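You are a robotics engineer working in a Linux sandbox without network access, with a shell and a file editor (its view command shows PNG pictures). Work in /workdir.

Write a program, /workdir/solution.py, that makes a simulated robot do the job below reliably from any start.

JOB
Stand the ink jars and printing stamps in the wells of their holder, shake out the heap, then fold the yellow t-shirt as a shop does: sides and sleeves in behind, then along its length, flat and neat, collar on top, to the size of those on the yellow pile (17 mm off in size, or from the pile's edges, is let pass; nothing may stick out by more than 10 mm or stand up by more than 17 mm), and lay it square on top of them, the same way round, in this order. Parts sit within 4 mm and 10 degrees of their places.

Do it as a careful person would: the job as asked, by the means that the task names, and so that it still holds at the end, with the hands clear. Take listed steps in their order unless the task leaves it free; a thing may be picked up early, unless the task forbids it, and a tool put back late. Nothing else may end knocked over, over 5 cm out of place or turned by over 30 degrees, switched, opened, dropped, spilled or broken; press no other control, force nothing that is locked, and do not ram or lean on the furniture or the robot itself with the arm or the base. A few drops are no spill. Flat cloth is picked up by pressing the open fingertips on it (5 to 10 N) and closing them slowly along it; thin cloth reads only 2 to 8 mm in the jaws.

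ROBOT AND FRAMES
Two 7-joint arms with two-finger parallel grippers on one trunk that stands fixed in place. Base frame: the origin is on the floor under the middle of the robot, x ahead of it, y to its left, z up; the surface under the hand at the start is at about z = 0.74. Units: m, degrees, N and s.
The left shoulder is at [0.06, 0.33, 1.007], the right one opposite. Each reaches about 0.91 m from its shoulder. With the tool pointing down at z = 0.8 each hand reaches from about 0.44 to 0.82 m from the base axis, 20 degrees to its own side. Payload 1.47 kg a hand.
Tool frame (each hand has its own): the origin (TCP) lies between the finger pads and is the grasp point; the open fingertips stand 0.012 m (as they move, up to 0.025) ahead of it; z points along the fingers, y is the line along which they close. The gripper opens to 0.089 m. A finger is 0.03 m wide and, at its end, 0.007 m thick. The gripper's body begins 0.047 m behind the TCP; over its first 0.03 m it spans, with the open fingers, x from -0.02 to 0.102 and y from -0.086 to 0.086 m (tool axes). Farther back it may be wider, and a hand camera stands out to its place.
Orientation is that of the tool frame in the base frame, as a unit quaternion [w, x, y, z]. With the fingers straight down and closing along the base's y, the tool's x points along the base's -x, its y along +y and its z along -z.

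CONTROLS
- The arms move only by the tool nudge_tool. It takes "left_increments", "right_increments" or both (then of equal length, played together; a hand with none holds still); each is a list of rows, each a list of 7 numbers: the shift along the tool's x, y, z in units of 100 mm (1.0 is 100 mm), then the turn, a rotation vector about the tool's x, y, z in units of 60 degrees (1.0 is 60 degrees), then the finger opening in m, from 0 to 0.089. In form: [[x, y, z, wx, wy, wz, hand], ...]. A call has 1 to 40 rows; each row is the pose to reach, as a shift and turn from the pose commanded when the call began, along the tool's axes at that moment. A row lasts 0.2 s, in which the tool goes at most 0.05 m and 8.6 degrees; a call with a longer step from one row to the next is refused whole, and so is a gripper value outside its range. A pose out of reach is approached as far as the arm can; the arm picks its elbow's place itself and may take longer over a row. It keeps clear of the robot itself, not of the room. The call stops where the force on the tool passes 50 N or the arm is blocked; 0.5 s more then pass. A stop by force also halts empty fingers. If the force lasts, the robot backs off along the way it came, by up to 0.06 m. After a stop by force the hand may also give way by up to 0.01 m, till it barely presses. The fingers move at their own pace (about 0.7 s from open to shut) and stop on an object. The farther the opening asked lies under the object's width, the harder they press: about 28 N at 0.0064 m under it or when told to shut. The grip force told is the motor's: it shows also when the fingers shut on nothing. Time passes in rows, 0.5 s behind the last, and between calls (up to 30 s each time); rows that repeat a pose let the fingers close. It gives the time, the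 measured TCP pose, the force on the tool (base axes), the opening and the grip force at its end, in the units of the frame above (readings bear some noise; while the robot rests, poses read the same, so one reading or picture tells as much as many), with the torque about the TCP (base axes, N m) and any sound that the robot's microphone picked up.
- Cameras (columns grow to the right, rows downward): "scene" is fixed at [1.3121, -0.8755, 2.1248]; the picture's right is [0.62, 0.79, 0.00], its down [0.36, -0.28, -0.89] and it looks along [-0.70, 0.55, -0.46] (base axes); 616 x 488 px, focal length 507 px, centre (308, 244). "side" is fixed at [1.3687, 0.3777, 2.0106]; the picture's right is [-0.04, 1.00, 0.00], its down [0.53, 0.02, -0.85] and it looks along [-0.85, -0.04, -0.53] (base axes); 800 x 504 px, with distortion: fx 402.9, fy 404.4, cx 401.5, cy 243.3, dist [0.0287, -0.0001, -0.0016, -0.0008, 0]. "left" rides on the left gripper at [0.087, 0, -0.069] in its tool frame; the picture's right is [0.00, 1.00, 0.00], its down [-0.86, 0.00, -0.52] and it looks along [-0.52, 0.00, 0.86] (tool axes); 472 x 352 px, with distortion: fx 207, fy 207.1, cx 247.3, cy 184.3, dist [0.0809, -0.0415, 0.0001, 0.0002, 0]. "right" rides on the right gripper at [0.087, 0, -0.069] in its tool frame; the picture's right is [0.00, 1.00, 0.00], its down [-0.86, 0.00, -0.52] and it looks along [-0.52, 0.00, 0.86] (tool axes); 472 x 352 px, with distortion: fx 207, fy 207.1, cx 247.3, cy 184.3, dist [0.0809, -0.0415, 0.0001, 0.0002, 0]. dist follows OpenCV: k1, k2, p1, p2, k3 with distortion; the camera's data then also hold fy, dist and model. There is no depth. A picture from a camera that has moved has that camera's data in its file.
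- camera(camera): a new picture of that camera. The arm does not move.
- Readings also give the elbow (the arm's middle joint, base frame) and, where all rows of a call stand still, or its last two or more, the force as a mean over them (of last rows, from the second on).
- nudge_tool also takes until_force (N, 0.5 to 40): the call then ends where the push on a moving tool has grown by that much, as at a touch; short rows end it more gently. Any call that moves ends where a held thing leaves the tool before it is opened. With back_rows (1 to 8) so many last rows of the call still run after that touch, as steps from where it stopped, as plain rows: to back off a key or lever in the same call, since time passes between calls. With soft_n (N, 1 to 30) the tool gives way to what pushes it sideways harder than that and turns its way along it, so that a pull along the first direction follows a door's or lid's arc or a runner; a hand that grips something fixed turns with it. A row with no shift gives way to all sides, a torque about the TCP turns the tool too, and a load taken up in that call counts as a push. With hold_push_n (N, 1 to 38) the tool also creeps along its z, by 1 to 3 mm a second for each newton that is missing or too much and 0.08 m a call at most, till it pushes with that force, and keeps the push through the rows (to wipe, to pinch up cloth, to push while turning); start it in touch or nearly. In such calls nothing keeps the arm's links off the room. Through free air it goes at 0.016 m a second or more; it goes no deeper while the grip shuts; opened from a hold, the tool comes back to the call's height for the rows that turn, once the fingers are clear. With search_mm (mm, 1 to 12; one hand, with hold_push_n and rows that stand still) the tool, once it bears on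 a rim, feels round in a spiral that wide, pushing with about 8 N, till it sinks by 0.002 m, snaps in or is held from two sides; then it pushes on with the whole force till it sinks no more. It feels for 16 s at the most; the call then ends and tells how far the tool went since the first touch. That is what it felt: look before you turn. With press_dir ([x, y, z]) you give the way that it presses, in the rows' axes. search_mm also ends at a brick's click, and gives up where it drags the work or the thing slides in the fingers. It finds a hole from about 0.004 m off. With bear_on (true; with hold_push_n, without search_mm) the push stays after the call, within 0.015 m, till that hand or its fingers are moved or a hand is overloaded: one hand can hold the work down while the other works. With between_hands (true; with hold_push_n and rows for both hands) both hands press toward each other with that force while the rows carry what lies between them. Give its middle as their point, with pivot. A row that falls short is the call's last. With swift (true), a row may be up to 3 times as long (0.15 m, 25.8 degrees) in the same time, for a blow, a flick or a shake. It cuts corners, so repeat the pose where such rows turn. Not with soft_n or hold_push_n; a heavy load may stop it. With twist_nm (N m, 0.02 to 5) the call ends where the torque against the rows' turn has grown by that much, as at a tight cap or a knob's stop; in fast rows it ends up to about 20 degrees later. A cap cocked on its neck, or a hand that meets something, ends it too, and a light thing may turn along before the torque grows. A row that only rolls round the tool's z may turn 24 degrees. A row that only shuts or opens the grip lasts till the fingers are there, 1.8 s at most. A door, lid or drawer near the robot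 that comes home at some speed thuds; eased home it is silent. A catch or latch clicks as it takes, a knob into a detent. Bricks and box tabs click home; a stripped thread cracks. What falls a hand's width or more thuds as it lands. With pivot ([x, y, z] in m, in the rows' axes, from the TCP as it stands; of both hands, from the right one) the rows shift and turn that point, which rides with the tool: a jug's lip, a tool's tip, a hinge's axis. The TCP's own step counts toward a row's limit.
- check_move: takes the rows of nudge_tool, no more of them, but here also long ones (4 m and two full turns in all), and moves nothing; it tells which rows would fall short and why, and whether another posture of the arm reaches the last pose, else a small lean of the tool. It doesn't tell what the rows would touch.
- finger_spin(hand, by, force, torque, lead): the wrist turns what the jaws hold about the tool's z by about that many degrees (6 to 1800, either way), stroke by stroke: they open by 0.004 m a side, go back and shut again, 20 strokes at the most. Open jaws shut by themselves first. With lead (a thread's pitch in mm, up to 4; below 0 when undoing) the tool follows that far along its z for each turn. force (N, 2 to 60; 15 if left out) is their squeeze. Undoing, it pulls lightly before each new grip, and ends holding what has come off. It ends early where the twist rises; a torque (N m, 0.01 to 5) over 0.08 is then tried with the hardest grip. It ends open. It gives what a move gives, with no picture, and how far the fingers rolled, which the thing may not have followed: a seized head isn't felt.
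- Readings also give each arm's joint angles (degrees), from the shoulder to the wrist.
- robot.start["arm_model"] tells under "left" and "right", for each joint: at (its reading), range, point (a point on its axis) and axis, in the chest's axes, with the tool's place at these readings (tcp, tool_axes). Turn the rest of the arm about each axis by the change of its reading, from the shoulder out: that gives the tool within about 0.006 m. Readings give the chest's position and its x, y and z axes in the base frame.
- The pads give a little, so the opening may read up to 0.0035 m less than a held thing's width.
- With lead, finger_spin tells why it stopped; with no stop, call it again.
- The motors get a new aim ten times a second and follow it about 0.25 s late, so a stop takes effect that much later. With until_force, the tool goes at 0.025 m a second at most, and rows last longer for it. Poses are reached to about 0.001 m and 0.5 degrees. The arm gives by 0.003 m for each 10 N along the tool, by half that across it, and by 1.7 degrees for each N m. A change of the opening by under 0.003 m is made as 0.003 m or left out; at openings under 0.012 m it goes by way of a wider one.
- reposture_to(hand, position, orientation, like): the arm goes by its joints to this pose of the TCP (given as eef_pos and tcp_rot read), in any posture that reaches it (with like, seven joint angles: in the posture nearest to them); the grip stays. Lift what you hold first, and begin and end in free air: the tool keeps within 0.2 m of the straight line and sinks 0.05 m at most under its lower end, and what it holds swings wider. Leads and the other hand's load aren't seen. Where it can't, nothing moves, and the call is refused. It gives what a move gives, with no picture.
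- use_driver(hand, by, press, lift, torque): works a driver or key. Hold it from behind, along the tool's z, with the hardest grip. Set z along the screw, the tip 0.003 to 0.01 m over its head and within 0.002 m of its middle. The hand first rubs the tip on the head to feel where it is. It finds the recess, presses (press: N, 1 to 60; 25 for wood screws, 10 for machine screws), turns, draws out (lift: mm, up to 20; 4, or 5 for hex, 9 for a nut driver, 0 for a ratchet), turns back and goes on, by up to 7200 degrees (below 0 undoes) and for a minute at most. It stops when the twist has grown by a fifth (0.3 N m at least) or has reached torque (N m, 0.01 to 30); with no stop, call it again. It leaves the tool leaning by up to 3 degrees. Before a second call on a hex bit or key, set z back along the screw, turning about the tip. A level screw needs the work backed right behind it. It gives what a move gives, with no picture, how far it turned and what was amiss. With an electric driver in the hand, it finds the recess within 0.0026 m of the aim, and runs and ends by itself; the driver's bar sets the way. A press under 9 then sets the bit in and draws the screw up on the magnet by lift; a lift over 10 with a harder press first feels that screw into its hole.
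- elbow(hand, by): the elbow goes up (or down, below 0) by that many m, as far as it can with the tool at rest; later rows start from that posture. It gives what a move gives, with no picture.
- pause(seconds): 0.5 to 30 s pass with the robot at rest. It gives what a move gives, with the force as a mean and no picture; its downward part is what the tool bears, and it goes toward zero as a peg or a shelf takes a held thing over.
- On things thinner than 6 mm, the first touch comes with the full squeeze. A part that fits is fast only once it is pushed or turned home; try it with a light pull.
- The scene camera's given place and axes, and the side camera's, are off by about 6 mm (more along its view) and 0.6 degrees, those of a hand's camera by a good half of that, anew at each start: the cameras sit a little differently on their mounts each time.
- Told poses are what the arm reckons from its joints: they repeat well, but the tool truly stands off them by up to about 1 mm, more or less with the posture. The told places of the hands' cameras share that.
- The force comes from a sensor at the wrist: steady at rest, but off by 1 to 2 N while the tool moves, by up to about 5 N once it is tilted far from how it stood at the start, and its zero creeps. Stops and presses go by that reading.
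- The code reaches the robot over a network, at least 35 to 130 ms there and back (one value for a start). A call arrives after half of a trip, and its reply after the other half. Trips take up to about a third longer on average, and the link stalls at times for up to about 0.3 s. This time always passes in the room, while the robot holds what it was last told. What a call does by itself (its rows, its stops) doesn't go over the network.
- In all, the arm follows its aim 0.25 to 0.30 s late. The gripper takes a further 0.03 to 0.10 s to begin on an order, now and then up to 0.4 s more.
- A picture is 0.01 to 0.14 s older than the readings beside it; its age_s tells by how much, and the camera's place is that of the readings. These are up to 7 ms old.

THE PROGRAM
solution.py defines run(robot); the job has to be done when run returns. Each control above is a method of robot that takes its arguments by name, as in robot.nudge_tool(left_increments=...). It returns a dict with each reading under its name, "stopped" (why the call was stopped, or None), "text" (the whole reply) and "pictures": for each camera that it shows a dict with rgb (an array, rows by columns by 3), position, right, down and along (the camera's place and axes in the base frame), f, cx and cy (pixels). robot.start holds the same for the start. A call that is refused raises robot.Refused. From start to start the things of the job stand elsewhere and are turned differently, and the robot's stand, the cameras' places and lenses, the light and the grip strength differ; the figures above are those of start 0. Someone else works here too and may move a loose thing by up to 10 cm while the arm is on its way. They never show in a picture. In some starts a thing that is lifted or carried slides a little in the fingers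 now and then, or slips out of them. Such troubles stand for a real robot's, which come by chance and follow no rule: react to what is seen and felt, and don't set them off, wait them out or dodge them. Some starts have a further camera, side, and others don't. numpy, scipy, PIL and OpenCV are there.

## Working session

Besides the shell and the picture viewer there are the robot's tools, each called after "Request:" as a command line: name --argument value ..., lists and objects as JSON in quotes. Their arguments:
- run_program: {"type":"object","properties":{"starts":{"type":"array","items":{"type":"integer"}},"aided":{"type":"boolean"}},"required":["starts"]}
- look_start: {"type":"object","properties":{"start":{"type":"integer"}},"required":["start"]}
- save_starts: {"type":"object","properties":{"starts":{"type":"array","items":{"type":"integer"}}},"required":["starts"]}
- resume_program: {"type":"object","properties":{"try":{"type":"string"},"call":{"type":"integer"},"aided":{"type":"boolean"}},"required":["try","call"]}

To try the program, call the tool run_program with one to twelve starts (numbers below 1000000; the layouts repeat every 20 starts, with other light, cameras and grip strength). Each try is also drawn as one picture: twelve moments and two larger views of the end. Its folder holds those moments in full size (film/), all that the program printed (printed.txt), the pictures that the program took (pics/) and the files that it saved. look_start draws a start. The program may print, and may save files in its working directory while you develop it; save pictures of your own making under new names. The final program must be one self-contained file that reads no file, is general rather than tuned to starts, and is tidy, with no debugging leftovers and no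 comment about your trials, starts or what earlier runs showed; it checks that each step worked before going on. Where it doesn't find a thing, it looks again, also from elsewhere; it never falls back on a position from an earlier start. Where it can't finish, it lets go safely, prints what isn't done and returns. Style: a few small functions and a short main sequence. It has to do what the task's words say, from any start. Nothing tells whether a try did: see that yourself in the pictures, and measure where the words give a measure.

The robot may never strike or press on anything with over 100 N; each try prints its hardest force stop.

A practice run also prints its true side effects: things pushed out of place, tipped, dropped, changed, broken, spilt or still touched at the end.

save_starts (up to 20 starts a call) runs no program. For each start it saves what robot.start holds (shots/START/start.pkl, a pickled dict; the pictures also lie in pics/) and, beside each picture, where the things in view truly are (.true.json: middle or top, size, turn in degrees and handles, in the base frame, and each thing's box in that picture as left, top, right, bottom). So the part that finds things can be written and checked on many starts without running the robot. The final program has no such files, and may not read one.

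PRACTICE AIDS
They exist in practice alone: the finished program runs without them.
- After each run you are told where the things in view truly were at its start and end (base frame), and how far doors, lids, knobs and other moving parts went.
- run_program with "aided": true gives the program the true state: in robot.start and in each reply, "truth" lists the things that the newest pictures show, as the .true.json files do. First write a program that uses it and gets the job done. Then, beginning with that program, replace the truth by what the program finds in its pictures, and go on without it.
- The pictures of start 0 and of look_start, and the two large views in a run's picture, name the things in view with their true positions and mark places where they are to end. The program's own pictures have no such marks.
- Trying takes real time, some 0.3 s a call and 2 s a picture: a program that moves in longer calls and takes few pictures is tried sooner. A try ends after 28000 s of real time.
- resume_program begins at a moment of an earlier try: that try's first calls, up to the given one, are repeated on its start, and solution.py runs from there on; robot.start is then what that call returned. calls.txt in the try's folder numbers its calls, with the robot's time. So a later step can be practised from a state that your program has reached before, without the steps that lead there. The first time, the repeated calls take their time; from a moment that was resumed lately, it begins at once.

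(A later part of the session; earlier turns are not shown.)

Request:
run_program --starts '[2,4,7,8,9,10,12,14,15,18,19,0]' --aided true

```text
start 2: the program ran to its end; ended at 55 s after 19 calls; force stops 0; side effects: printed tee is still touched; picture: runs/007_start2/film.png
truly, at the start (base frame, m): fabric ink jar middle [0.315, 0.128, 0.775], turned -90.0 degrees; fabric ink jar middle [0.383, 0.14, 0.775], turned -90.0 degrees; fabric ink jar middle [0.451, 0.128, 0.775], turned -90.0 degrees; printing stamp middle [0.516, 0.133, 0.767], turned -90.0 degrees; printing stamp middle [0.572, 0.133, 0.767], turned -90.0 degrees; yellow t-shirt middle [0.317, -0.151, 0.772], its own corners (two of the hem, then the upper outer ends) [[0.396, -0.147, 0.741], [0.324, -0.156, 0.741], [0.268, -0.053, 0.741], [0.372, -0.228, 0.741]], the middle of its top edge [0.233, -0.129, 0.745], 21% lying open; ink holder middle [0.44, 0.246, 0.757], turned -90.0 degrees; ink board middle [0.44, 0.188, 0.748], turned -90.0 degrees
truly, at the end (base frame, m): fabric ink jar middle [0.315, 0.128, 0.775], turned -90.0 degrees; fabric ink jar middle [0.383, 0.14, 0.775], turned -90.0 degrees; fabric ink jar middle [0.451, 0.128, 0.775], turned -90.0 degrees; printing stamp middle [0.516, 0.133, 0.767], turned -90.0 degrees; printing stamp middle [0.572, 0.133, 0.767], turned -90.0 degrees; yellow t-shirt middle [0.354, -0.167, 0.748], its own corners (two of the hem, then the upper outer ends) [[0.517, -0.343, 0.748], [0.529, -0.043, 0.741], [0.244, 0.05, 0.753], [0.275, -0.372, 0.753]], the middle of its top edge [0.352, -0.151, 0.742], 67% lying open; ink board middle [0.44, 0.188, 0.748], turned -90.0 degrees; ink holder middle [0.44, 0.246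, 0.757], turned -90.0 degrees; type leaflet middle [0.909, 0.108, 0.873], turned -90.0 degrees
EXC Trouble('a pinch took no cloth')

start 4: the program ran to its end; ended at 22 s after 9 calls; force stops 0; side effects: printed tee is still touched; picture: runs/007_start4/film.png
truly, at the start (base frame, m): fabric ink jar middle [0.315, 0.128, 0.775], turned -90.0 degrees; fabric ink jar middle [0.383, 0.14, 0.775], turned -90.0 degrees; fabric ink jar middle [0.451, 0.128, 0.775], turned -90.0 degrees; printing stamp middle [0.516, 0.133, 0.767], turned -90.0 degrees; printing stamp middle [0.572, 0.133, 0.767], turned -90.0 degrees; yellow t-shirt middle [0.317, -0.151, 0.772], its own corners (two of the hem, then the upper outer ends) [[0.396, -0.147, 0.741], [0.324, -0.156, 0.741], [0.268, -0.053, 0.741], [0.372, -0.228, 0.741]], the middle of its top edge [0.233, -0.129, 0.745], 21% lying open; ink holder middle [0.44, 0.246, 0.757], turned -90.0 degrees; ink board middle [0.44, 0.188, 0.748], turned -90.0 degrees
truly, at the end (base frame, m): fabric ink jar middle [0.315, 0.128, 0.775], turned -90.0 degrees; fabric ink jar middle [0.383, 0.14, 0.775], turned -90.0 degrees; fabric ink jar middle [0.451, 0.128, 0.775], turned -90.0 degrees; printing stamp middle [0.516, 0.133, 0.767], turned -90.0 degrees; printing stamp middle [0.572, 0.133, 0.767], turned -90.0 degrees; yellow t-shirt middle [0.408, -0.152, 0.846], its own corners (two of the hem, then the upper outer ends) [[0.372, -0.193, 0.742], [0.364, -0.134, 0.77], [0.4, -0.097, 1.091], [0.377, -0.299, 0.741]], the middle of its top edge [0.38, -0.089, 0.846], 19% lying open
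EXC Trouble('stopped in row 14 (right hand): the held thing left the tool; the commanded pose is now the measured one')

start 7: the program ran to its end; ended at 161 s after 61 calls; force stops 0; side effects: none; picture: runs/007_start7/film.png
truly, at the start (base frame, m): fabric ink jar middle [0.315, 0.128, 0.775], turned -90.0 degrees; fabric ink jar middle [0.383, 0.14, 0.775], turned -90.0 degrees; fabric ink jar middle [0.451, 0.128, 0.775], turned -90.0 degrees; printing stamp middle [0.516, 0.133, 0.767], turned -90.0 degrees; printing stamp middle [0.572, 0.133, 0.767], turned -90.0 degrees; yellow t-shirt middle [0.317, -0.151, 0.772], its own corners (two of the hem, then the upper outer ends) [[0.396, -0.147, 0.741], [0.324, -0.156, 0.741], [0.268, -0.053, 0.741], [0.372, -0.228, 0.741]], the middle of its top edge [0.233, -0.129, 0.745], 21% lying open; ink holder middle [0.44, 0.246, 0.757], turned -90.0 degrees; ink board middle [0.44, 0.188, 0.748], turned -90.0 degrees
truly, at the end (base frame, m): fabric ink jar middle [0.315, 0.128, 0.775], turned -90.0 degrees; fabric ink jar middle [0.383, 0.14, 0.775], turned -90.0 degrees; fabric ink jar middle [0.451, 0.128, 0.775], turned -90.0 degrees; printing stamp middle [0.516, 0.133, 0.767], turned -90.0 degrees; printing stamp middle [0.572, 0.133, 0.767], turned -90.0 degrees; yellow t-shirt middle [0.442, -0.672, 0.793], its own corners (two of the hem, then the upper outer ends) [[0.556, -0.648, 0.789], [0.536, -0.71, 0.789], [0.387, -0.777, 0.787], [0.392, -0.591, 0.79]], the middle of its top edge [0.539, -0.707, 0.8], 30% lying open; folded yellow t-shirt middle [0.448, -0.679, 0.75], turned -108.0 degrees; folded yellow t-shirt middle [0.449, -0.692, 0.771], turned -103.0 degrees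; ink holder middle [0.44, 0.246, 0.757], turned -90.0 degrees; ink board middle [0.44, 0.188, 0.748], turned -90.0 degrees

start 8: the program ran to its end; ended at 155 s after 57 calls; force stops 0; side effects: printed tee is still touched; picture: runs/007_start8/film.png
truly, at the start (base frame, m): fabric ink jar middle [0.315, 0.128, 0.775], turned -90.0 degrees; fabric ink jar middle [0.383, 0.14, 0.775], turned -90.0 degrees; fabric ink jar middle [0.451, 0.128, 0.775], turned -90.0 degrees; printing stamp middle [0.516, 0.133, 0.767], turned -90.0 degrees; printing stamp middle [0.572, 0.133, 0.767], turned -90.0 degrees; yellow t-shirt middle [0.317, -0.151, 0.772], its own corners (two of the hem, then the upper outer ends) [[0.396, -0.147, 0.741], [0.324, -0.156, 0.741], [0.268, -0.053, 0.741], [0.372, -0.228, 0.741]], the middle of its top edge [0.233, -0.129, 0.745], 21% lying open; ink holder middle [0.44, 0.246, 0.757], turned -90.0 degrees; ink board middle [0.44, 0.188, 0.748], turned -90.0 degrees
truly, at the end (base frame, m): fabric ink jar middle [0.315, 0.128, 0.775], turned -90.0 degrees; fabric ink jar middle [0.383, 0.14, 0.775], turned -90.0 degrees; fabric ink jar middle [0.451, 0.128, 0.775], turned -90.0 degrees; printing stamp middle [0.516, 0.133, 0.767], turned -90.0 degrees; printing stamp middle [0.572, 0.133, 0.767], turned -90.0 degrees; yellow t-shirt middle [0.508, -0.178, 0.75], its own corners (two of the hem, then the upper outer ends) [[0.302, -0.125, 0.749], [0.323, -0.064, 0.756], [0.595, -0.2, 0.755], [0.616, -0.237, 0.787]], the middle of its top edge [0.671, -0.257, 0.742], 52% lying open; type leaflet middle [0.909, 0.108, 0.873], turned -90.0 degrees; folded yellow t-shirt middle [0.657, -0.69, 0.75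], turned -72.0 degrees; folded yellow t-shirt middle [0.659, -0.695, 0.771], turned -69.0 degrees; ink board middle [0.44, 0.188, 0.748], turned -90.0 degrees
EXC Trouble('a pinch took no cloth')

start 9: the program ran to its end; ended at 73 s after 26 calls; force stops 0; side effects: none; picture: runs/007_start9/film.png
truly, at the start (base frame, m): fabric ink jar middle [0.315, 0.128, 0.775], turned -90.0 degrees; fabric ink jar middle [0.383, 0.14, 0.775], turned -90.0 degrees; fabric ink jar middle [0.451, 0.128, 0.775], turned -90.0 degrees; printing stamp middle [0.516, 0.133, 0.767], turned -90.0 degrees; printing stamp middle [0.572, 0.133, 0.767], turned -90.0 degrees; yellow t-shirt middle [0.317, -0.151, 0.772], its own corners (two of the hem, then the upper outer ends) [[0.396, -0.147, 0.741], [0.324, -0.156, 0.741], [0.268, -0.053, 0.741], [0.372, -0.228, 0.741]], the middle of its top edge [0.233, -0.129, 0.745], 21% lying open; ink holder middle [0.44, 0.246, 0.757], turned -90.0 degrees; ink board middle [0.44, 0.188, 0.748], turned -90.0 degrees
truly, at the end (base frame, m): fabric ink jar middle [0.315, 0.128, 0.775], turned -90.0 degrees; fabric ink jar middle [0.383, 0.14, 0.775], turned -90.0 degrees; fabric ink jar middle [0.451, 0.128, 0.775], turned -90.0 degrees; printing stamp middle [0.516, 0.133, 0.767], turned -90.0 degrees; printing stamp middle [0.572, 0.133, 0.767], turned -90.0 degrees; yellow t-shirt middle [0.485, -0.203, 0.747], its own corners (two of the hem, then the upper outer ends) [[0.238, -0.251, 0.758], [0.372, -0.003, 0.766], [0.671, -0.135, 0.764], [0.505, -0.447, 0.749]], the middle of its top edge [0.66, -0.274, 0.747], 85% lying open; ink holder middle [0.44, 0.246, 0.757], turned -90.0 degrees; ink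 board middle [0.44, 0.188, 0.748], turned -90.0 degrees
EXC ValueError('zero-size array to reduction operation minimum which has no identity')

start 10: the program ran to its end; ended at 217 s after 80 calls; force stops 0; side effects: none; picture: runs/007_start10/film.png
truly, at the start (base frame, m): fabric ink jar middle [0.315, 0.128, 0.775], turned -90.0 degrees; fabric ink jar middle [0.383, 0.14, 0.775], turned -90.0 degrees; fabric ink jar middle [0.451, 0.128, 0.775], turned -90.0 degrees; printing stamp middle [0.516, 0.133, 0.767], turned -90.0 degrees; printing stamp middle [0.572, 0.133, 0.767], turned -90.0 degrees; yellow t-shirt middle [0.317, -0.151, 0.772], its own corners (two of the hem, then the upper outer ends) [[0.396, -0.147, 0.741], [0.324, -0.156, 0.741], [0.268, -0.053, 0.741], [0.372, -0.228, 0.741]], the middle of its top edge [0.233, -0.129, 0.745], 21% lying open; ink holder middle [0.44, 0.246, 0.757], turned -90.0 degrees; ink board middle [0.44, 0.188, 0.748], turned -90.0 degrees
truly, at the end (base frame, m): fabric ink jar middle [0.315, 0.128, 0.775], turned -90.0 degrees; fabric ink jar middle [0.383, 0.14, 0.775], turned -90.0 degrees; fabric ink jar middle [0.451, 0.128, 0.775], turned -90.0 degrees; printing stamp middle [0.516, 0.133, 0.767], turned -90.0 degrees; printing stamp middle [0.572, 0.133, 0.767], turned -90.0 degrees; yellow t-shirt middle [0.632, -0.701, 0.792], its own corners (two of the hem, then the upper outer ends) [[0.691, -0.669, 0.775], [0.71, -0.748, 0.803], [0.641, -0.756, 0.799], [0.606, -0.647, 0.802]], the middle of its top edge [0.738, -0.747, 0.795], 23% lying open; folded yellow t-shirt middle [0.636, -0.732, 0.75], turned -105.0 degrees; folded yellow t-shirt middle [0.631, -0.776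, 0.771], turned -98.0 degrees; ink holder middle [0.44, 0.246, 0.757], turned -90.0 degrees; ink board middle [0.44, 0.188, 0.748], turned -90.0 degrees

start 12: the program ran to its end; ended at 189 s after 68 calls; force stops 0; side effects: none; picture: runs/007_start12/film.png
truly, at the start (base frame, m): fabric ink jar middle [0.315, 0.128, 0.775], turned -90.0 degrees; fabric ink jar middle [0.383, 0.14, 0.775], turned -90.0 degrees; fabric ink jar middle [0.451, 0.128, 0.775], turned -90.0 degrees; printing stamp middle [0.516, 0.133, 0.767], turned -90.0 degrees; printing stamp middle [0.572, 0.133, 0.767], turned -90.0 degrees; yellow t-shirt middle [0.317, -0.151, 0.772], its own corners (two of the hem, then the upper outer ends) [[0.396, -0.147, 0.741], [0.324, -0.156, 0.741], [0.268, -0.053, 0.741], [0.372, -0.228, 0.741]], the middle of its top edge [0.233, -0.129, 0.745], 21% lying open; ink holder middle [0.44, 0.246, 0.757], turned -90.0 degrees; ink board middle [0.44, 0.188, 0.748], turned -90.0 degrees
truly, at the end (base frame, m): fabric ink jar middle [0.315, 0.128, 0.775], turned -90.0 degrees; fabric ink jar middle [0.383, 0.14, 0.775], turned -90.0 degrees; fabric ink jar middle [0.451, 0.128, 0.775], turned -90.0 degrees; printing stamp middle [0.516, 0.133, 0.767], turned -90.0 degrees; printing stamp middle [0.572, 0.133, 0.767], turned -90.0 degrees; yellow t-shirt middle [0.57, -0.762, 0.789], its own corners (two of the hem, then the upper outer ends) [[0.628, -0.71, 0.766], [0.624, -0.791, 0.801], [0.604, -0.759, 0.797], [0.629, -0.781, 0.797]], the middle of its top edge [0.674, -0.805, 0.783], 24% lying open; folded yellow t-shirt middle [0.572, -0.786, 0.75], turned -91.0 degrees; ink holder middle [0.44, 0.246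, 0.757], turned -90.0 degrees; folded yellow t-shirt middle [0.573, -0.847, 0.771], turned -91.0 degrees; ink board middle [0.44, 0.188, 0.748], turned -90.0 degrees

start 14: the program ran to its end; ended at 94 s after 31 calls; force stops 0; side effects: printed tee is still touched; picture: runs/007_start14/film.png
truly, at the start (base frame, m): fabric ink jar middle [0.315, 0.128, 0.775], turned -90.0 degrees; fabric ink jar middle [0.383, 0.14, 0.775], turned -90.0 degrees; fabric ink jar middle [0.451, 0.128, 0.775], turned -90.0 degrees; printing stamp middle [0.516, 0.133, 0.767], turned -90.0 degrees; printing stamp middle [0.572, 0.133, 0.767], turned -90.0 degrees; yellow t-shirt middle [0.317, -0.151, 0.772], its own corners (two of the hem, then the upper outer ends) [[0.396, -0.147, 0.741], [0.324, -0.156, 0.741], [0.268, -0.053, 0.741], [0.372, -0.228, 0.741]], the middle of its top edge [0.233, -0.129, 0.745], 21% lying open; ink holder middle [0.44, 0.246, 0.757], turned -90.0 degrees; ink board middle [0.44, 0.188, 0.748], turned -90.0 degrees
truly, at the end (base frame, m): fabric ink jar middle [0.315, 0.128, 0.775], turned -90.0 degrees; fabric ink jar middle [0.383, 0.14, 0.775], turned -90.0 degrees; fabric ink jar middle [0.451, 0.128, 0.775], turned -90.0 degrees; printing stamp middle [0.516, 0.133, 0.767], turned -90.0 degrees; printing stamp middle [0.572, 0.133, 0.767], turned -90.0 degrees; yellow t-shirt middle [0.365, -0.213, 0.765], its own corners (two of the hem, then the upper outer ends) [[0.6, -0.194, 0.801], [0.46, -0.348, 0.741], [0.241, -0.238, 0.752], [0.371, -0.058, 0.855]], the middle of its top edge [0.332, -0.229, 0.76], 55% lying open; ink board middle [0.44, 0.188, 0.748], turned -90.0 degrees; ink holder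 middle [0.44, 0.246, 0.757], turned -90.0 degrees; type leaflet middle [0.909, 0.108, 0.873], turned -90.0 degrees
EXC Trouble('an arm fell short of its goal')

start 15: the program ran to its end; ended at 35 s after 12 calls; force stops 0; side effects: printed tee is still touched; picture: runs/007_start15/film.png
truly, at the start (base frame, m): fabric ink jar middle [0.315, 0.128, 0.775], turned -90.0 degrees; fabric ink jar middle [0.383, 0.14, 0.775], turned -90.0 degrees; fabric ink jar middle [0.451, 0.128, 0.775], turned -90.0 degrees; printing stamp middle [0.516, 0.133, 0.767], turned -90.0 degrees; printing stamp middle [0.572, 0.133, 0.767], turned -90.0 degrees; yellow t-shirt middle [0.317, -0.151, 0.772], its own corners (two of the hem, then the upper outer ends) [[0.396, -0.147, 0.741], [0.324, -0.156, 0.741], [0.268, -0.053, 0.741], [0.372, -0.228, 0.741]], the middle of its top edge [0.233, -0.129, 0.745], 21% lying open; ink holder middle [0.44, 0.246, 0.757], turned -90.0 degrees; ink board middle [0.44, 0.188, 0.748], turned -90.0 degrees
truly, at the end (base frame, m): fabric ink jar middle [0.315, 0.128, 0.775], turned -90.0 degrees; fabric ink jar middle [0.383, 0.14, 0.775], turned -90.0 degrees; fabric ink jar middle [0.451, 0.128, 0.775], turned -90.0 degrees; printing stamp middle [0.516, 0.133, 0.767], turned -90.0 degrees; printing stamp middle [0.572, 0.133, 0.767], turned -90.0 degrees; yellow t-shirt middle [0.399, -0.159, 0.749], its own corners (two of the hem, then the upper outer ends) [[0.558, -0.335, 0.742], [0.549, -0.023, 0.742], [0.284, 0.053, 0.746], [0.332, -0.363, 0.75]], the middle of its top edge [0.364, -0.137, 0.742], 65% lying open; ink board middle [0.44, 0.188, 0.748], turned -90.0 degrees; ink holder middle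 [0.44, 0.246, 0.757], turned -90.0 degrees; folded yellow t-shirt middle [0.657, -0.641, 0.75], turned -102.0 degrees; folded yellow t-shirt middle [0.659, -0.64, 0.771], turned -100.0 degrees
EXC Trouble('stopped in row 21 (right hand): the held thing left the tool; the commanded pose is now the measured one')

start 18: the program ran to its end; ended at 171 s after 61 calls; force stops 0; side effects: none; picture: runs/007_start18/film.png
truly, at the start (base frame, m): fabric ink jar middle [0.315, 0.128, 0.775], turned -90.0 degrees; fabric ink jar middle [0.383, 0.14, 0.775], turned -90.0 degrees; fabric ink jar middle [0.451, 0.128, 0.775], turned -90.0 degrees; printing stamp middle [0.516, 0.133, 0.767], turned -90.0 degrees; printing stamp middle [0.572, 0.133, 0.767], turned -90.0 degrees; yellow t-shirt middle [0.317, -0.151, 0.772], its own corners (two of the hem, then the upper outer ends) [[0.396, -0.147, 0.741], [0.324, -0.156, 0.741], [0.268, -0.053, 0.741], [0.372, -0.228, 0.741]], the middle of its top edge [0.233, -0.129, 0.745], 21% lying open; ink holder middle [0.44, 0.246, 0.757], turned -90.0 degrees; ink board middle [0.44, 0.188, 0.748], turned -90.0 degrees
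truly, at the end (base frame, m): fabric ink jar middle [0.315, 0.128, 0.775], turned -90.0 degrees; fabric ink jar middle [0.383, 0.14, 0.775], turned -90.0 degrees; fabric ink jar middle [0.451, 0.128, 0.775], turned -90.0 degrees; printing stamp middle [0.516, 0.133, 0.767], turned -90.0 degrees; printing stamp middle [0.572, 0.133, 0.767], turned -90.0 degrees; yellow t-shirt middle [0.485, -0.697, 0.785], its own corners (two of the hem, then the upper outer ends) [[0.59, -0.654, 0.749], [0.55, -0.78, 0.786], [0.517, -0.702, 0.787], [0.54, -0.666, 0.774]], the middle of its top edge [0.591, -0.708, 0.781], 28% lying open; folded yellow t-shirt middle [0.478, -0.736, 0.75], turned -110.0 degrees; folded yellow t-shirt middle [0.475, -0.755, 0.771], turned -108.0 degrees; ink holder middle [0.44, 0.246, 0.757], turned -90.0 degrees; ink board middle [0.44, 0.188, 0.748], turned -90.0 degrees

start 19: the program ran to its end; ended at 111 s after 45 calls; force stops 0; side effects: none; picture: runs/007_start19/film.png
truly, at the start (base frame, m): fabric ink jar middle [0.315, 0.128, 0.775], turned -90.0 degrees; fabric ink jar middle [0.383, 0.14, 0.775], turned -90.0 degrees; fabric ink jar middle [0.451, 0.128, 0.775], turned -90.0 degrees; printing stamp middle [0.516, 0.133, 0.767], turned -90.0 degrees; printing stamp middle [0.572, 0.133, 0.767], turned -90.0 degrees; yellow t-shirt middle [0.317, -0.151, 0.772], its own corners (two of the hem, then the upper outer ends) [[0.396, -0.147, 0.741], [0.324, -0.156, 0.741], [0.268, -0.053, 0.741], [0.372, -0.228, 0.741]], the middle of its top edge [0.233, -0.129, 0.745], 21% lying open; ink holder middle [0.44, 0.246, 0.757], turned -90.0 degrees; ink board middle [0.44, 0.188, 0.748], turned -90.0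 degrees
truly, at the end (base frame, m): fabric ink jar middle [0.315, 0.128, 0.775], turned -90.0 degrees; fabric ink jar middle [0.383, 0.14, 0.775], turned -90.0 degrees; fabric ink jar middle [0.451, 0.128, 0.775], turned -90.0 degrees; printing stamp middle [0.516, 0.133, 0.767], turned -90.0 degrees; printing stamp middle [0.572, 0.133, 0.767], turned -90.0 degrees; yellow t-shirt middle [0.495, -0.203, 0.747], its own corners (two of the hem, then the upper outer ends) [[0.238, -0.229, 0.752], [0.325, -0.052, 0.755], [0.606, -0.051, 0.751], [0.545, -0.396, 0.765]], the middle of its top edge [0.68, -0.272, 0.743], 75% lying open; ink holder middle [0.44, 0.246, 0.757], turned -90.0 degrees; ink board middle [0.44, 0.188, 0.748], turned -90.0 degrees
EXC ValueError('zero-size array to reduction operation minimum which has no identity')

start 0: the program ran to its end; ended at 91 s after 30 calls; force stops 0; side effects: printed tee is still touched; picture: runs/007_start0/film.png
truly, at the start (base frame, m): fabric ink jar middle [0.315, 0.128, 0.775], turned -90.0 degrees; fabric ink jar middle [0.383, 0.14, 0.775], turned -90.0 degrees; fabric ink jar middle [0.451, 0.128, 0.775], turned -90.0 degrees; printing stamp middle [0.516, 0.133, 0.767], turned -90.0 degrees; printing stamp middle [0.572, 0.133, 0.767], turned -90.0 degrees; yellow t-shirt middle [0.323, -0.133, 0.772], its own corners (two of the hem, then the upper outer ends) [[0.244, -0.138, 0.741], [0.316, -0.129, 0.741], [0.372, -0.231, 0.741], [0.268, -0.056, 0.741]], the middle of its top edge [0.407, -0.155, 0.745], 21% lying open; ink holder middle [0.44, 0.246, 0.757], turned -90.0 degrees; ink board middle [0.44, 0.188, 0.748], turned -90.0 degrees
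truly, at the end (base frame, m): fabric ink jar middle [0.315, 0.128, 0.775], turned -90.0 degrees; fabric ink jar middle [0.383, 0.14, 0.775], turned -90.0 degrees; fabric ink jar middle [0.451, 0.128, 0.775], turned -90.0 degrees; printing stamp middle [0.516, 0.133, 0.767], turned -90.0 degrees; printing stamp middle [0.572, 0.133, 0.767], turned -90.0 degrees; yellow t-shirt middle [0.596, -0.099, 0.758], its own corners (two of the hem, then the upper outer ends) [[0.392, 0.052, 0.749], [0.503, -0.15, 0.748], [0.66, -0.14, 0.741], [0.655, -0.046, 0.741]], the middle of its top edge [0.699, -0.125, 0.741], 30% lying open; ink board middle [0.44, 0.188, 0.748], turned -90.0 degrees; ink holder middle [0.44, 0.246, 0.757], turned -90.0 degrees; type leaflet middle [0.909, 0.108, 0.873], turned -90.0 degrees
EXC Trouble('a pinch took no cloth')
```

```bash
cd /workdir; sed -n 4,26p runs/007_start2/log.txt | grep -v SNAP | sed -E 's/ q\[[^]]*\]//g; s/stopped in row//; s/the force on the tool[^]]*//' | cut -c1-170; for i in 4 7 8 9 10 12 14 15 18 19 0; do echo "== $i" $(grep -E "^(taut|A |B |C |F |strip|packet|flipped)" runs/007_start$i/log.txt | sed -E 's/misfit /m/; s/course /c/; s/width /w/; s/print /p/'); done; PAT='shot*_[ABCFSLM]' X='(0.2,0.8)' Y='(-0.52,0.1)' python3 dev/omont.py v/a.png 0.72 runs/007_start{7,8,10,12,18,19}
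```

```text
  [5 6s t=12.8 ] L[0.267,-0.044,0.795] g0.0423 F[0.0,-0.2,0.0] R[0.384,-0.237,0.794] g0.042 F[0.0,0.0,0.0]
  [6 23s t=15.2  9 (right hand): ] L[0.269,-0.043,0.768] g0.0423 F[0.4,-0.1,1.5] R[0.385,-0.237,0.77] g0.042 F[0.2,0.1,2.5]
  [7 13s t=16.3  2 (left hand): ] L[0.269,-0.043,0.768] g0.0423 F[0.2,0.2,2.3]
  [8 28s t=18.8 ] L[0.269,-0.062,0.768] g0.0023 F[0.2,0.1,4.2] R[0.375,-0.22,0.77] g0.0017 F[0.2,0.3,3.1]
  [9 37s t=22.3 ] L[0.42,-0.099,1.136] g0.0023 F[0.1,0.1,-0.6] R[0.42,-0.3,1.136] g0.0017 F[0.2,0.1,-0.2]
  [10 41s t=29.6  33 (right hand): ] L[0.42,0.054,1.135] g0.0023 F[0.0,-2.4,-0.6] R[0.419,-0.454,1.135] g0.0017 F[-0.1,2.2,-0.3]
taut 0.502
  [11 11s t=31.1 ] L[0.42,0.051,1.108] g0.0023 F[-0.2,-1.6,0.1] R[0.42,-0.452,1.107] g0.0017 F[-0.6,2.1,0.1]
  [12 30s t=36.0 ] L[0.279,0.051,0.771] g0.0023 F[0.5,-1.6,1.0] R[0.278,-0.449,0.772] g0.0017 F[0.0,1.7,0.5]
  [13 13s t=37.9 ] L[0.243,0.051,0.82] g0.0304 F[-0.1,-0.2,-0.2] R[0.245,-0.451,0.824] g0.0299 F[0.5,-0.2,-0.1]
  [14 5s t=41.6 ] L[0.382,0.26,1.044] g0.0299 F[0.0,-0.2,-0.3] R[0.414,-0.21,1.246] g0.0887 F[-0.1,-0.4,-0.1]
A misfit 0.0015 course 176 width 0.315 print 0.098
  [16 6s t=45.6 ] L[0.549,-0.045,0.778] g0.0331 F[0.0,-0.2,-0.1] R[0.528,-0.319,0.779] g0.0339 F[-0.1,0.2,0.1]
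  [17 8s t=47.2  5 (left hand): ] L[0.549,-0.046,0.771] g0.0331 F[0.3,0.0,1.4] R[0.529,-0.32,0.768] g0.0339 F[0.0,0.1,0.3]
  [18 8s t=48.3  2 (right hand): ] R[0.529,-0.32,0.767] g0.0339 F[-0.5,0.1,1.6]
  [19 42s t=55.4 ] L[0.534,-0.045,0.77] g0.0 F[-0.4,0.1,1.6] R[0.514,-0.32,0.767] g0.0049 F[0.8,0.1,3.5]
Traceback (most recent call last):
  File "solution.py", line 422, in run
    try: body(arms, start_no(robot))
         ~~~~^^^^^^^^^^^^^^^^^^^^^^^
  File "solution.py", line 474, in body
== 4
== 7 taut 0.476 A m0.0007 c178 w0.321 p0.095 taut 0.295 B m0.0007 c-25 w0.317 p0.023 strip [-0.091 0.088 -0.003 0.419] packet [0.196 0.21 ]
== 8 taut 0.494 A m0.0009 c-178 w0.318 p0.116 taut 0.303 B m0.0006 c-24 w0.310 p0.016 taut 0.315 C m0.0011 c-26 w0.311 p0.017 strip [-0.088 0.1 -0.008 0.394]
== 9 taut 0.433 A m0.0020 c178 w0.319 p0.166 taut 0.299 B m0.0020 c-25 w0.308 p0.016
== 10 taut 0.469 A m0.0023 c-180 w0.319 p0.138 taut 0.311 B m0.0010 c-23 w0.313 p0.044 taut 0.287 C m0.0015 c-28 w0.314 p0.022 strip [-0.079 0.084 -0.004 0.423] packet [0.172 0.219] flipped [0.148 0.223]
== 12 taut 0.492 A m0.0010 c-179 w0.320 p0.076 taut 0.302 B m0.0012 c-29 w0.312 p0.029 strip [-0.088 0.087 -0.006 0.393] packet [0.178 0.218] flipped [0.164 0.21 ]
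== 14 taut 0.467 A m0.0029 c1 w0.314 p0.017 taut 0.29 B m0.0006 c152 w0.314 p0.160
== 15 taut 0.516
== 18 taut 0.47 A m0.0022 c178 w0.319 p0.109 taut 0.308 B m0.0014 c-22 w0.312 p0.028 strip [-0.096 0.094 -0. 0.424] packet [0.198 0.219]
== 19 taut 0.493 A m0.0013 c-178 w0.325 p0.124 taut 0.31 B m0.0009 c-29 w0.315 p0.022 taut 0.295 C m0.0009 c-27 w0.318 p0.028
== 0 taut 0.509 A m0.0009 c177 w0.324 p0.053 taut 0.304 B m0.0105 c17 w0.002 p0.064
```

View /workdir/v/a.png

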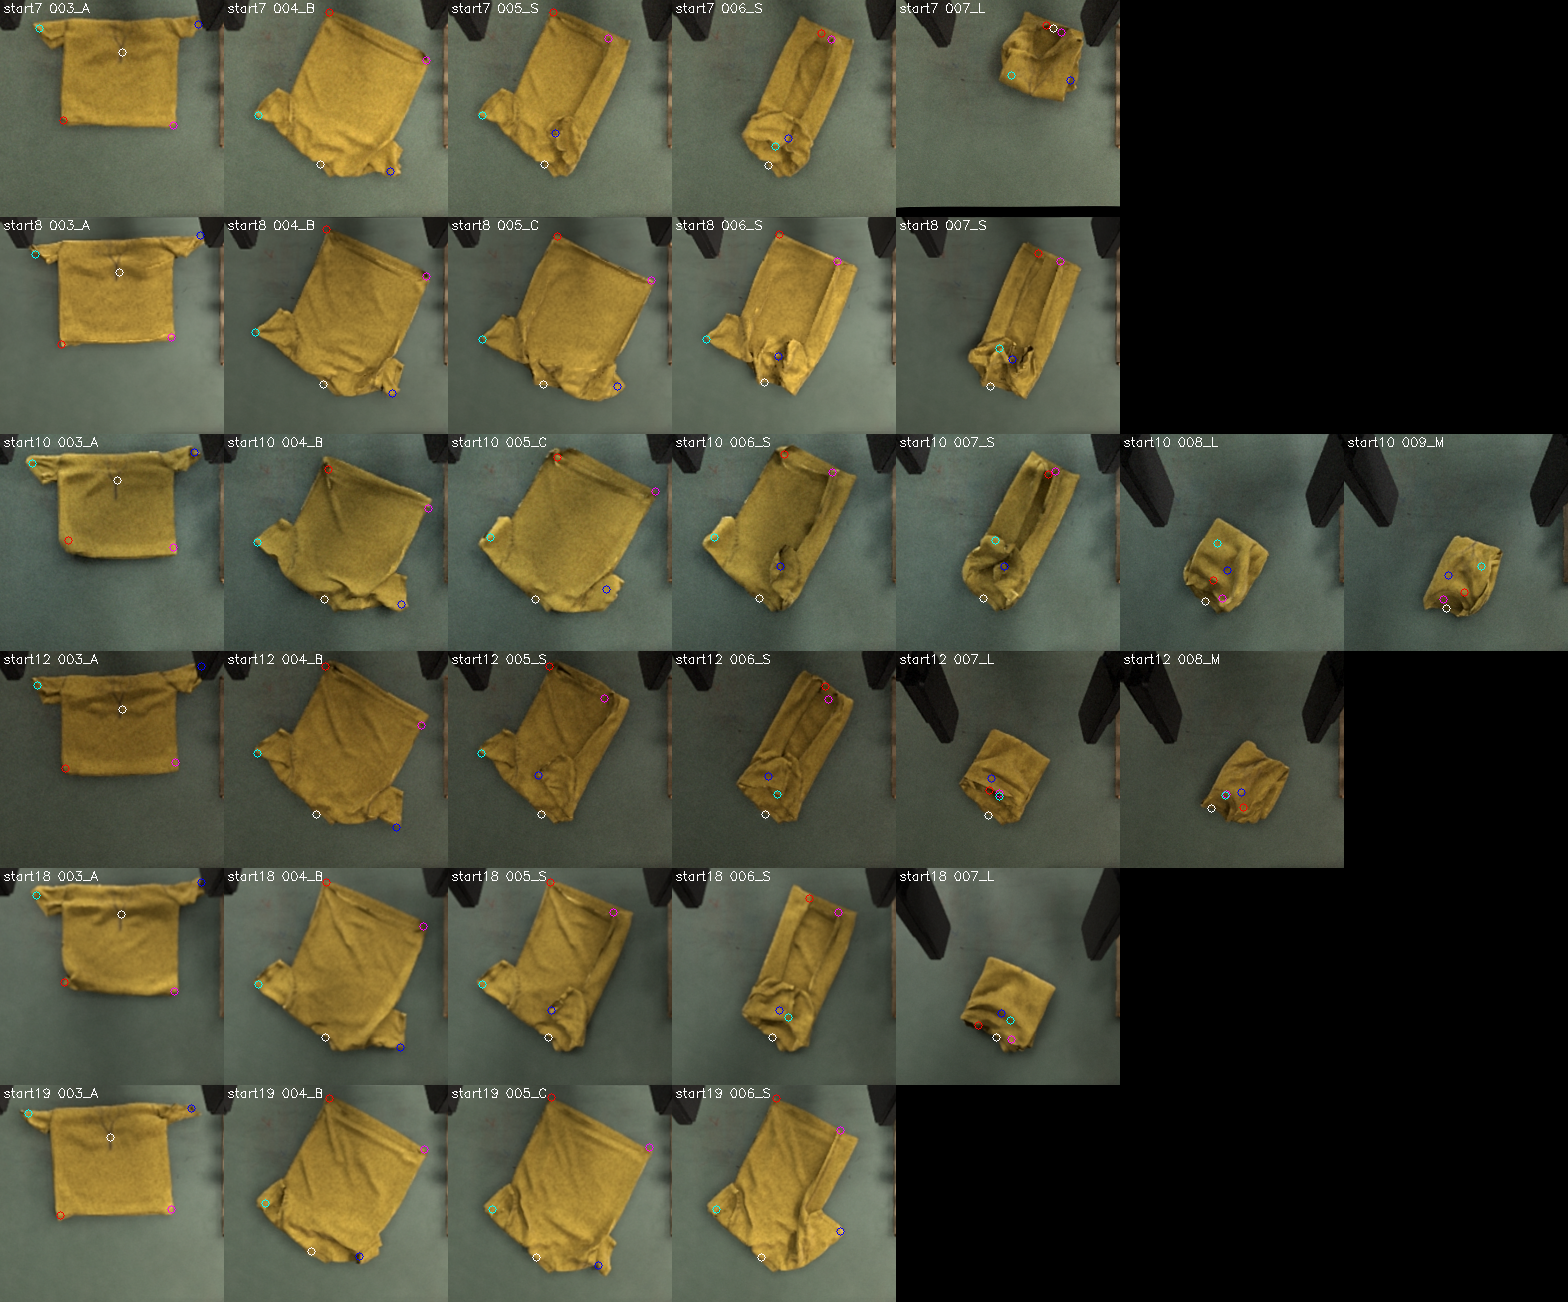

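```bash
cd /workdir; ls runs/007_start9/film runs/007_start9/pics | head -40; python3 - <<'E'
import cv2,glob,numpy as np
for i in (9,0): 
    fs=sorted(glob.glob(f'runs/007_start{i}/film/*')); print(len(fs),cv2.imread(fs[0]).shape)
E
```

```text
runs/007_start9/film:
00_0s.png
01_6s.png
02_12s.png
03_23s.png
04_32s.png
05_39s.png
06_45s.png
07_50s.png
08_57s.png
09_68s.png
10_73s.png
11_73s.png

runs/007_start9/pics:
000_left.json
000_left.png
000_right.json
000_right.png
000_scene.json
000_scene.png
000_side.json
000_side.png
003_right.json
003_right.png
005_right.json
005_right.png
021_right.json
021_right.png
036_right.json
036_right.png
12 (400, 640, 3)
12 (400, 640, 3)
```

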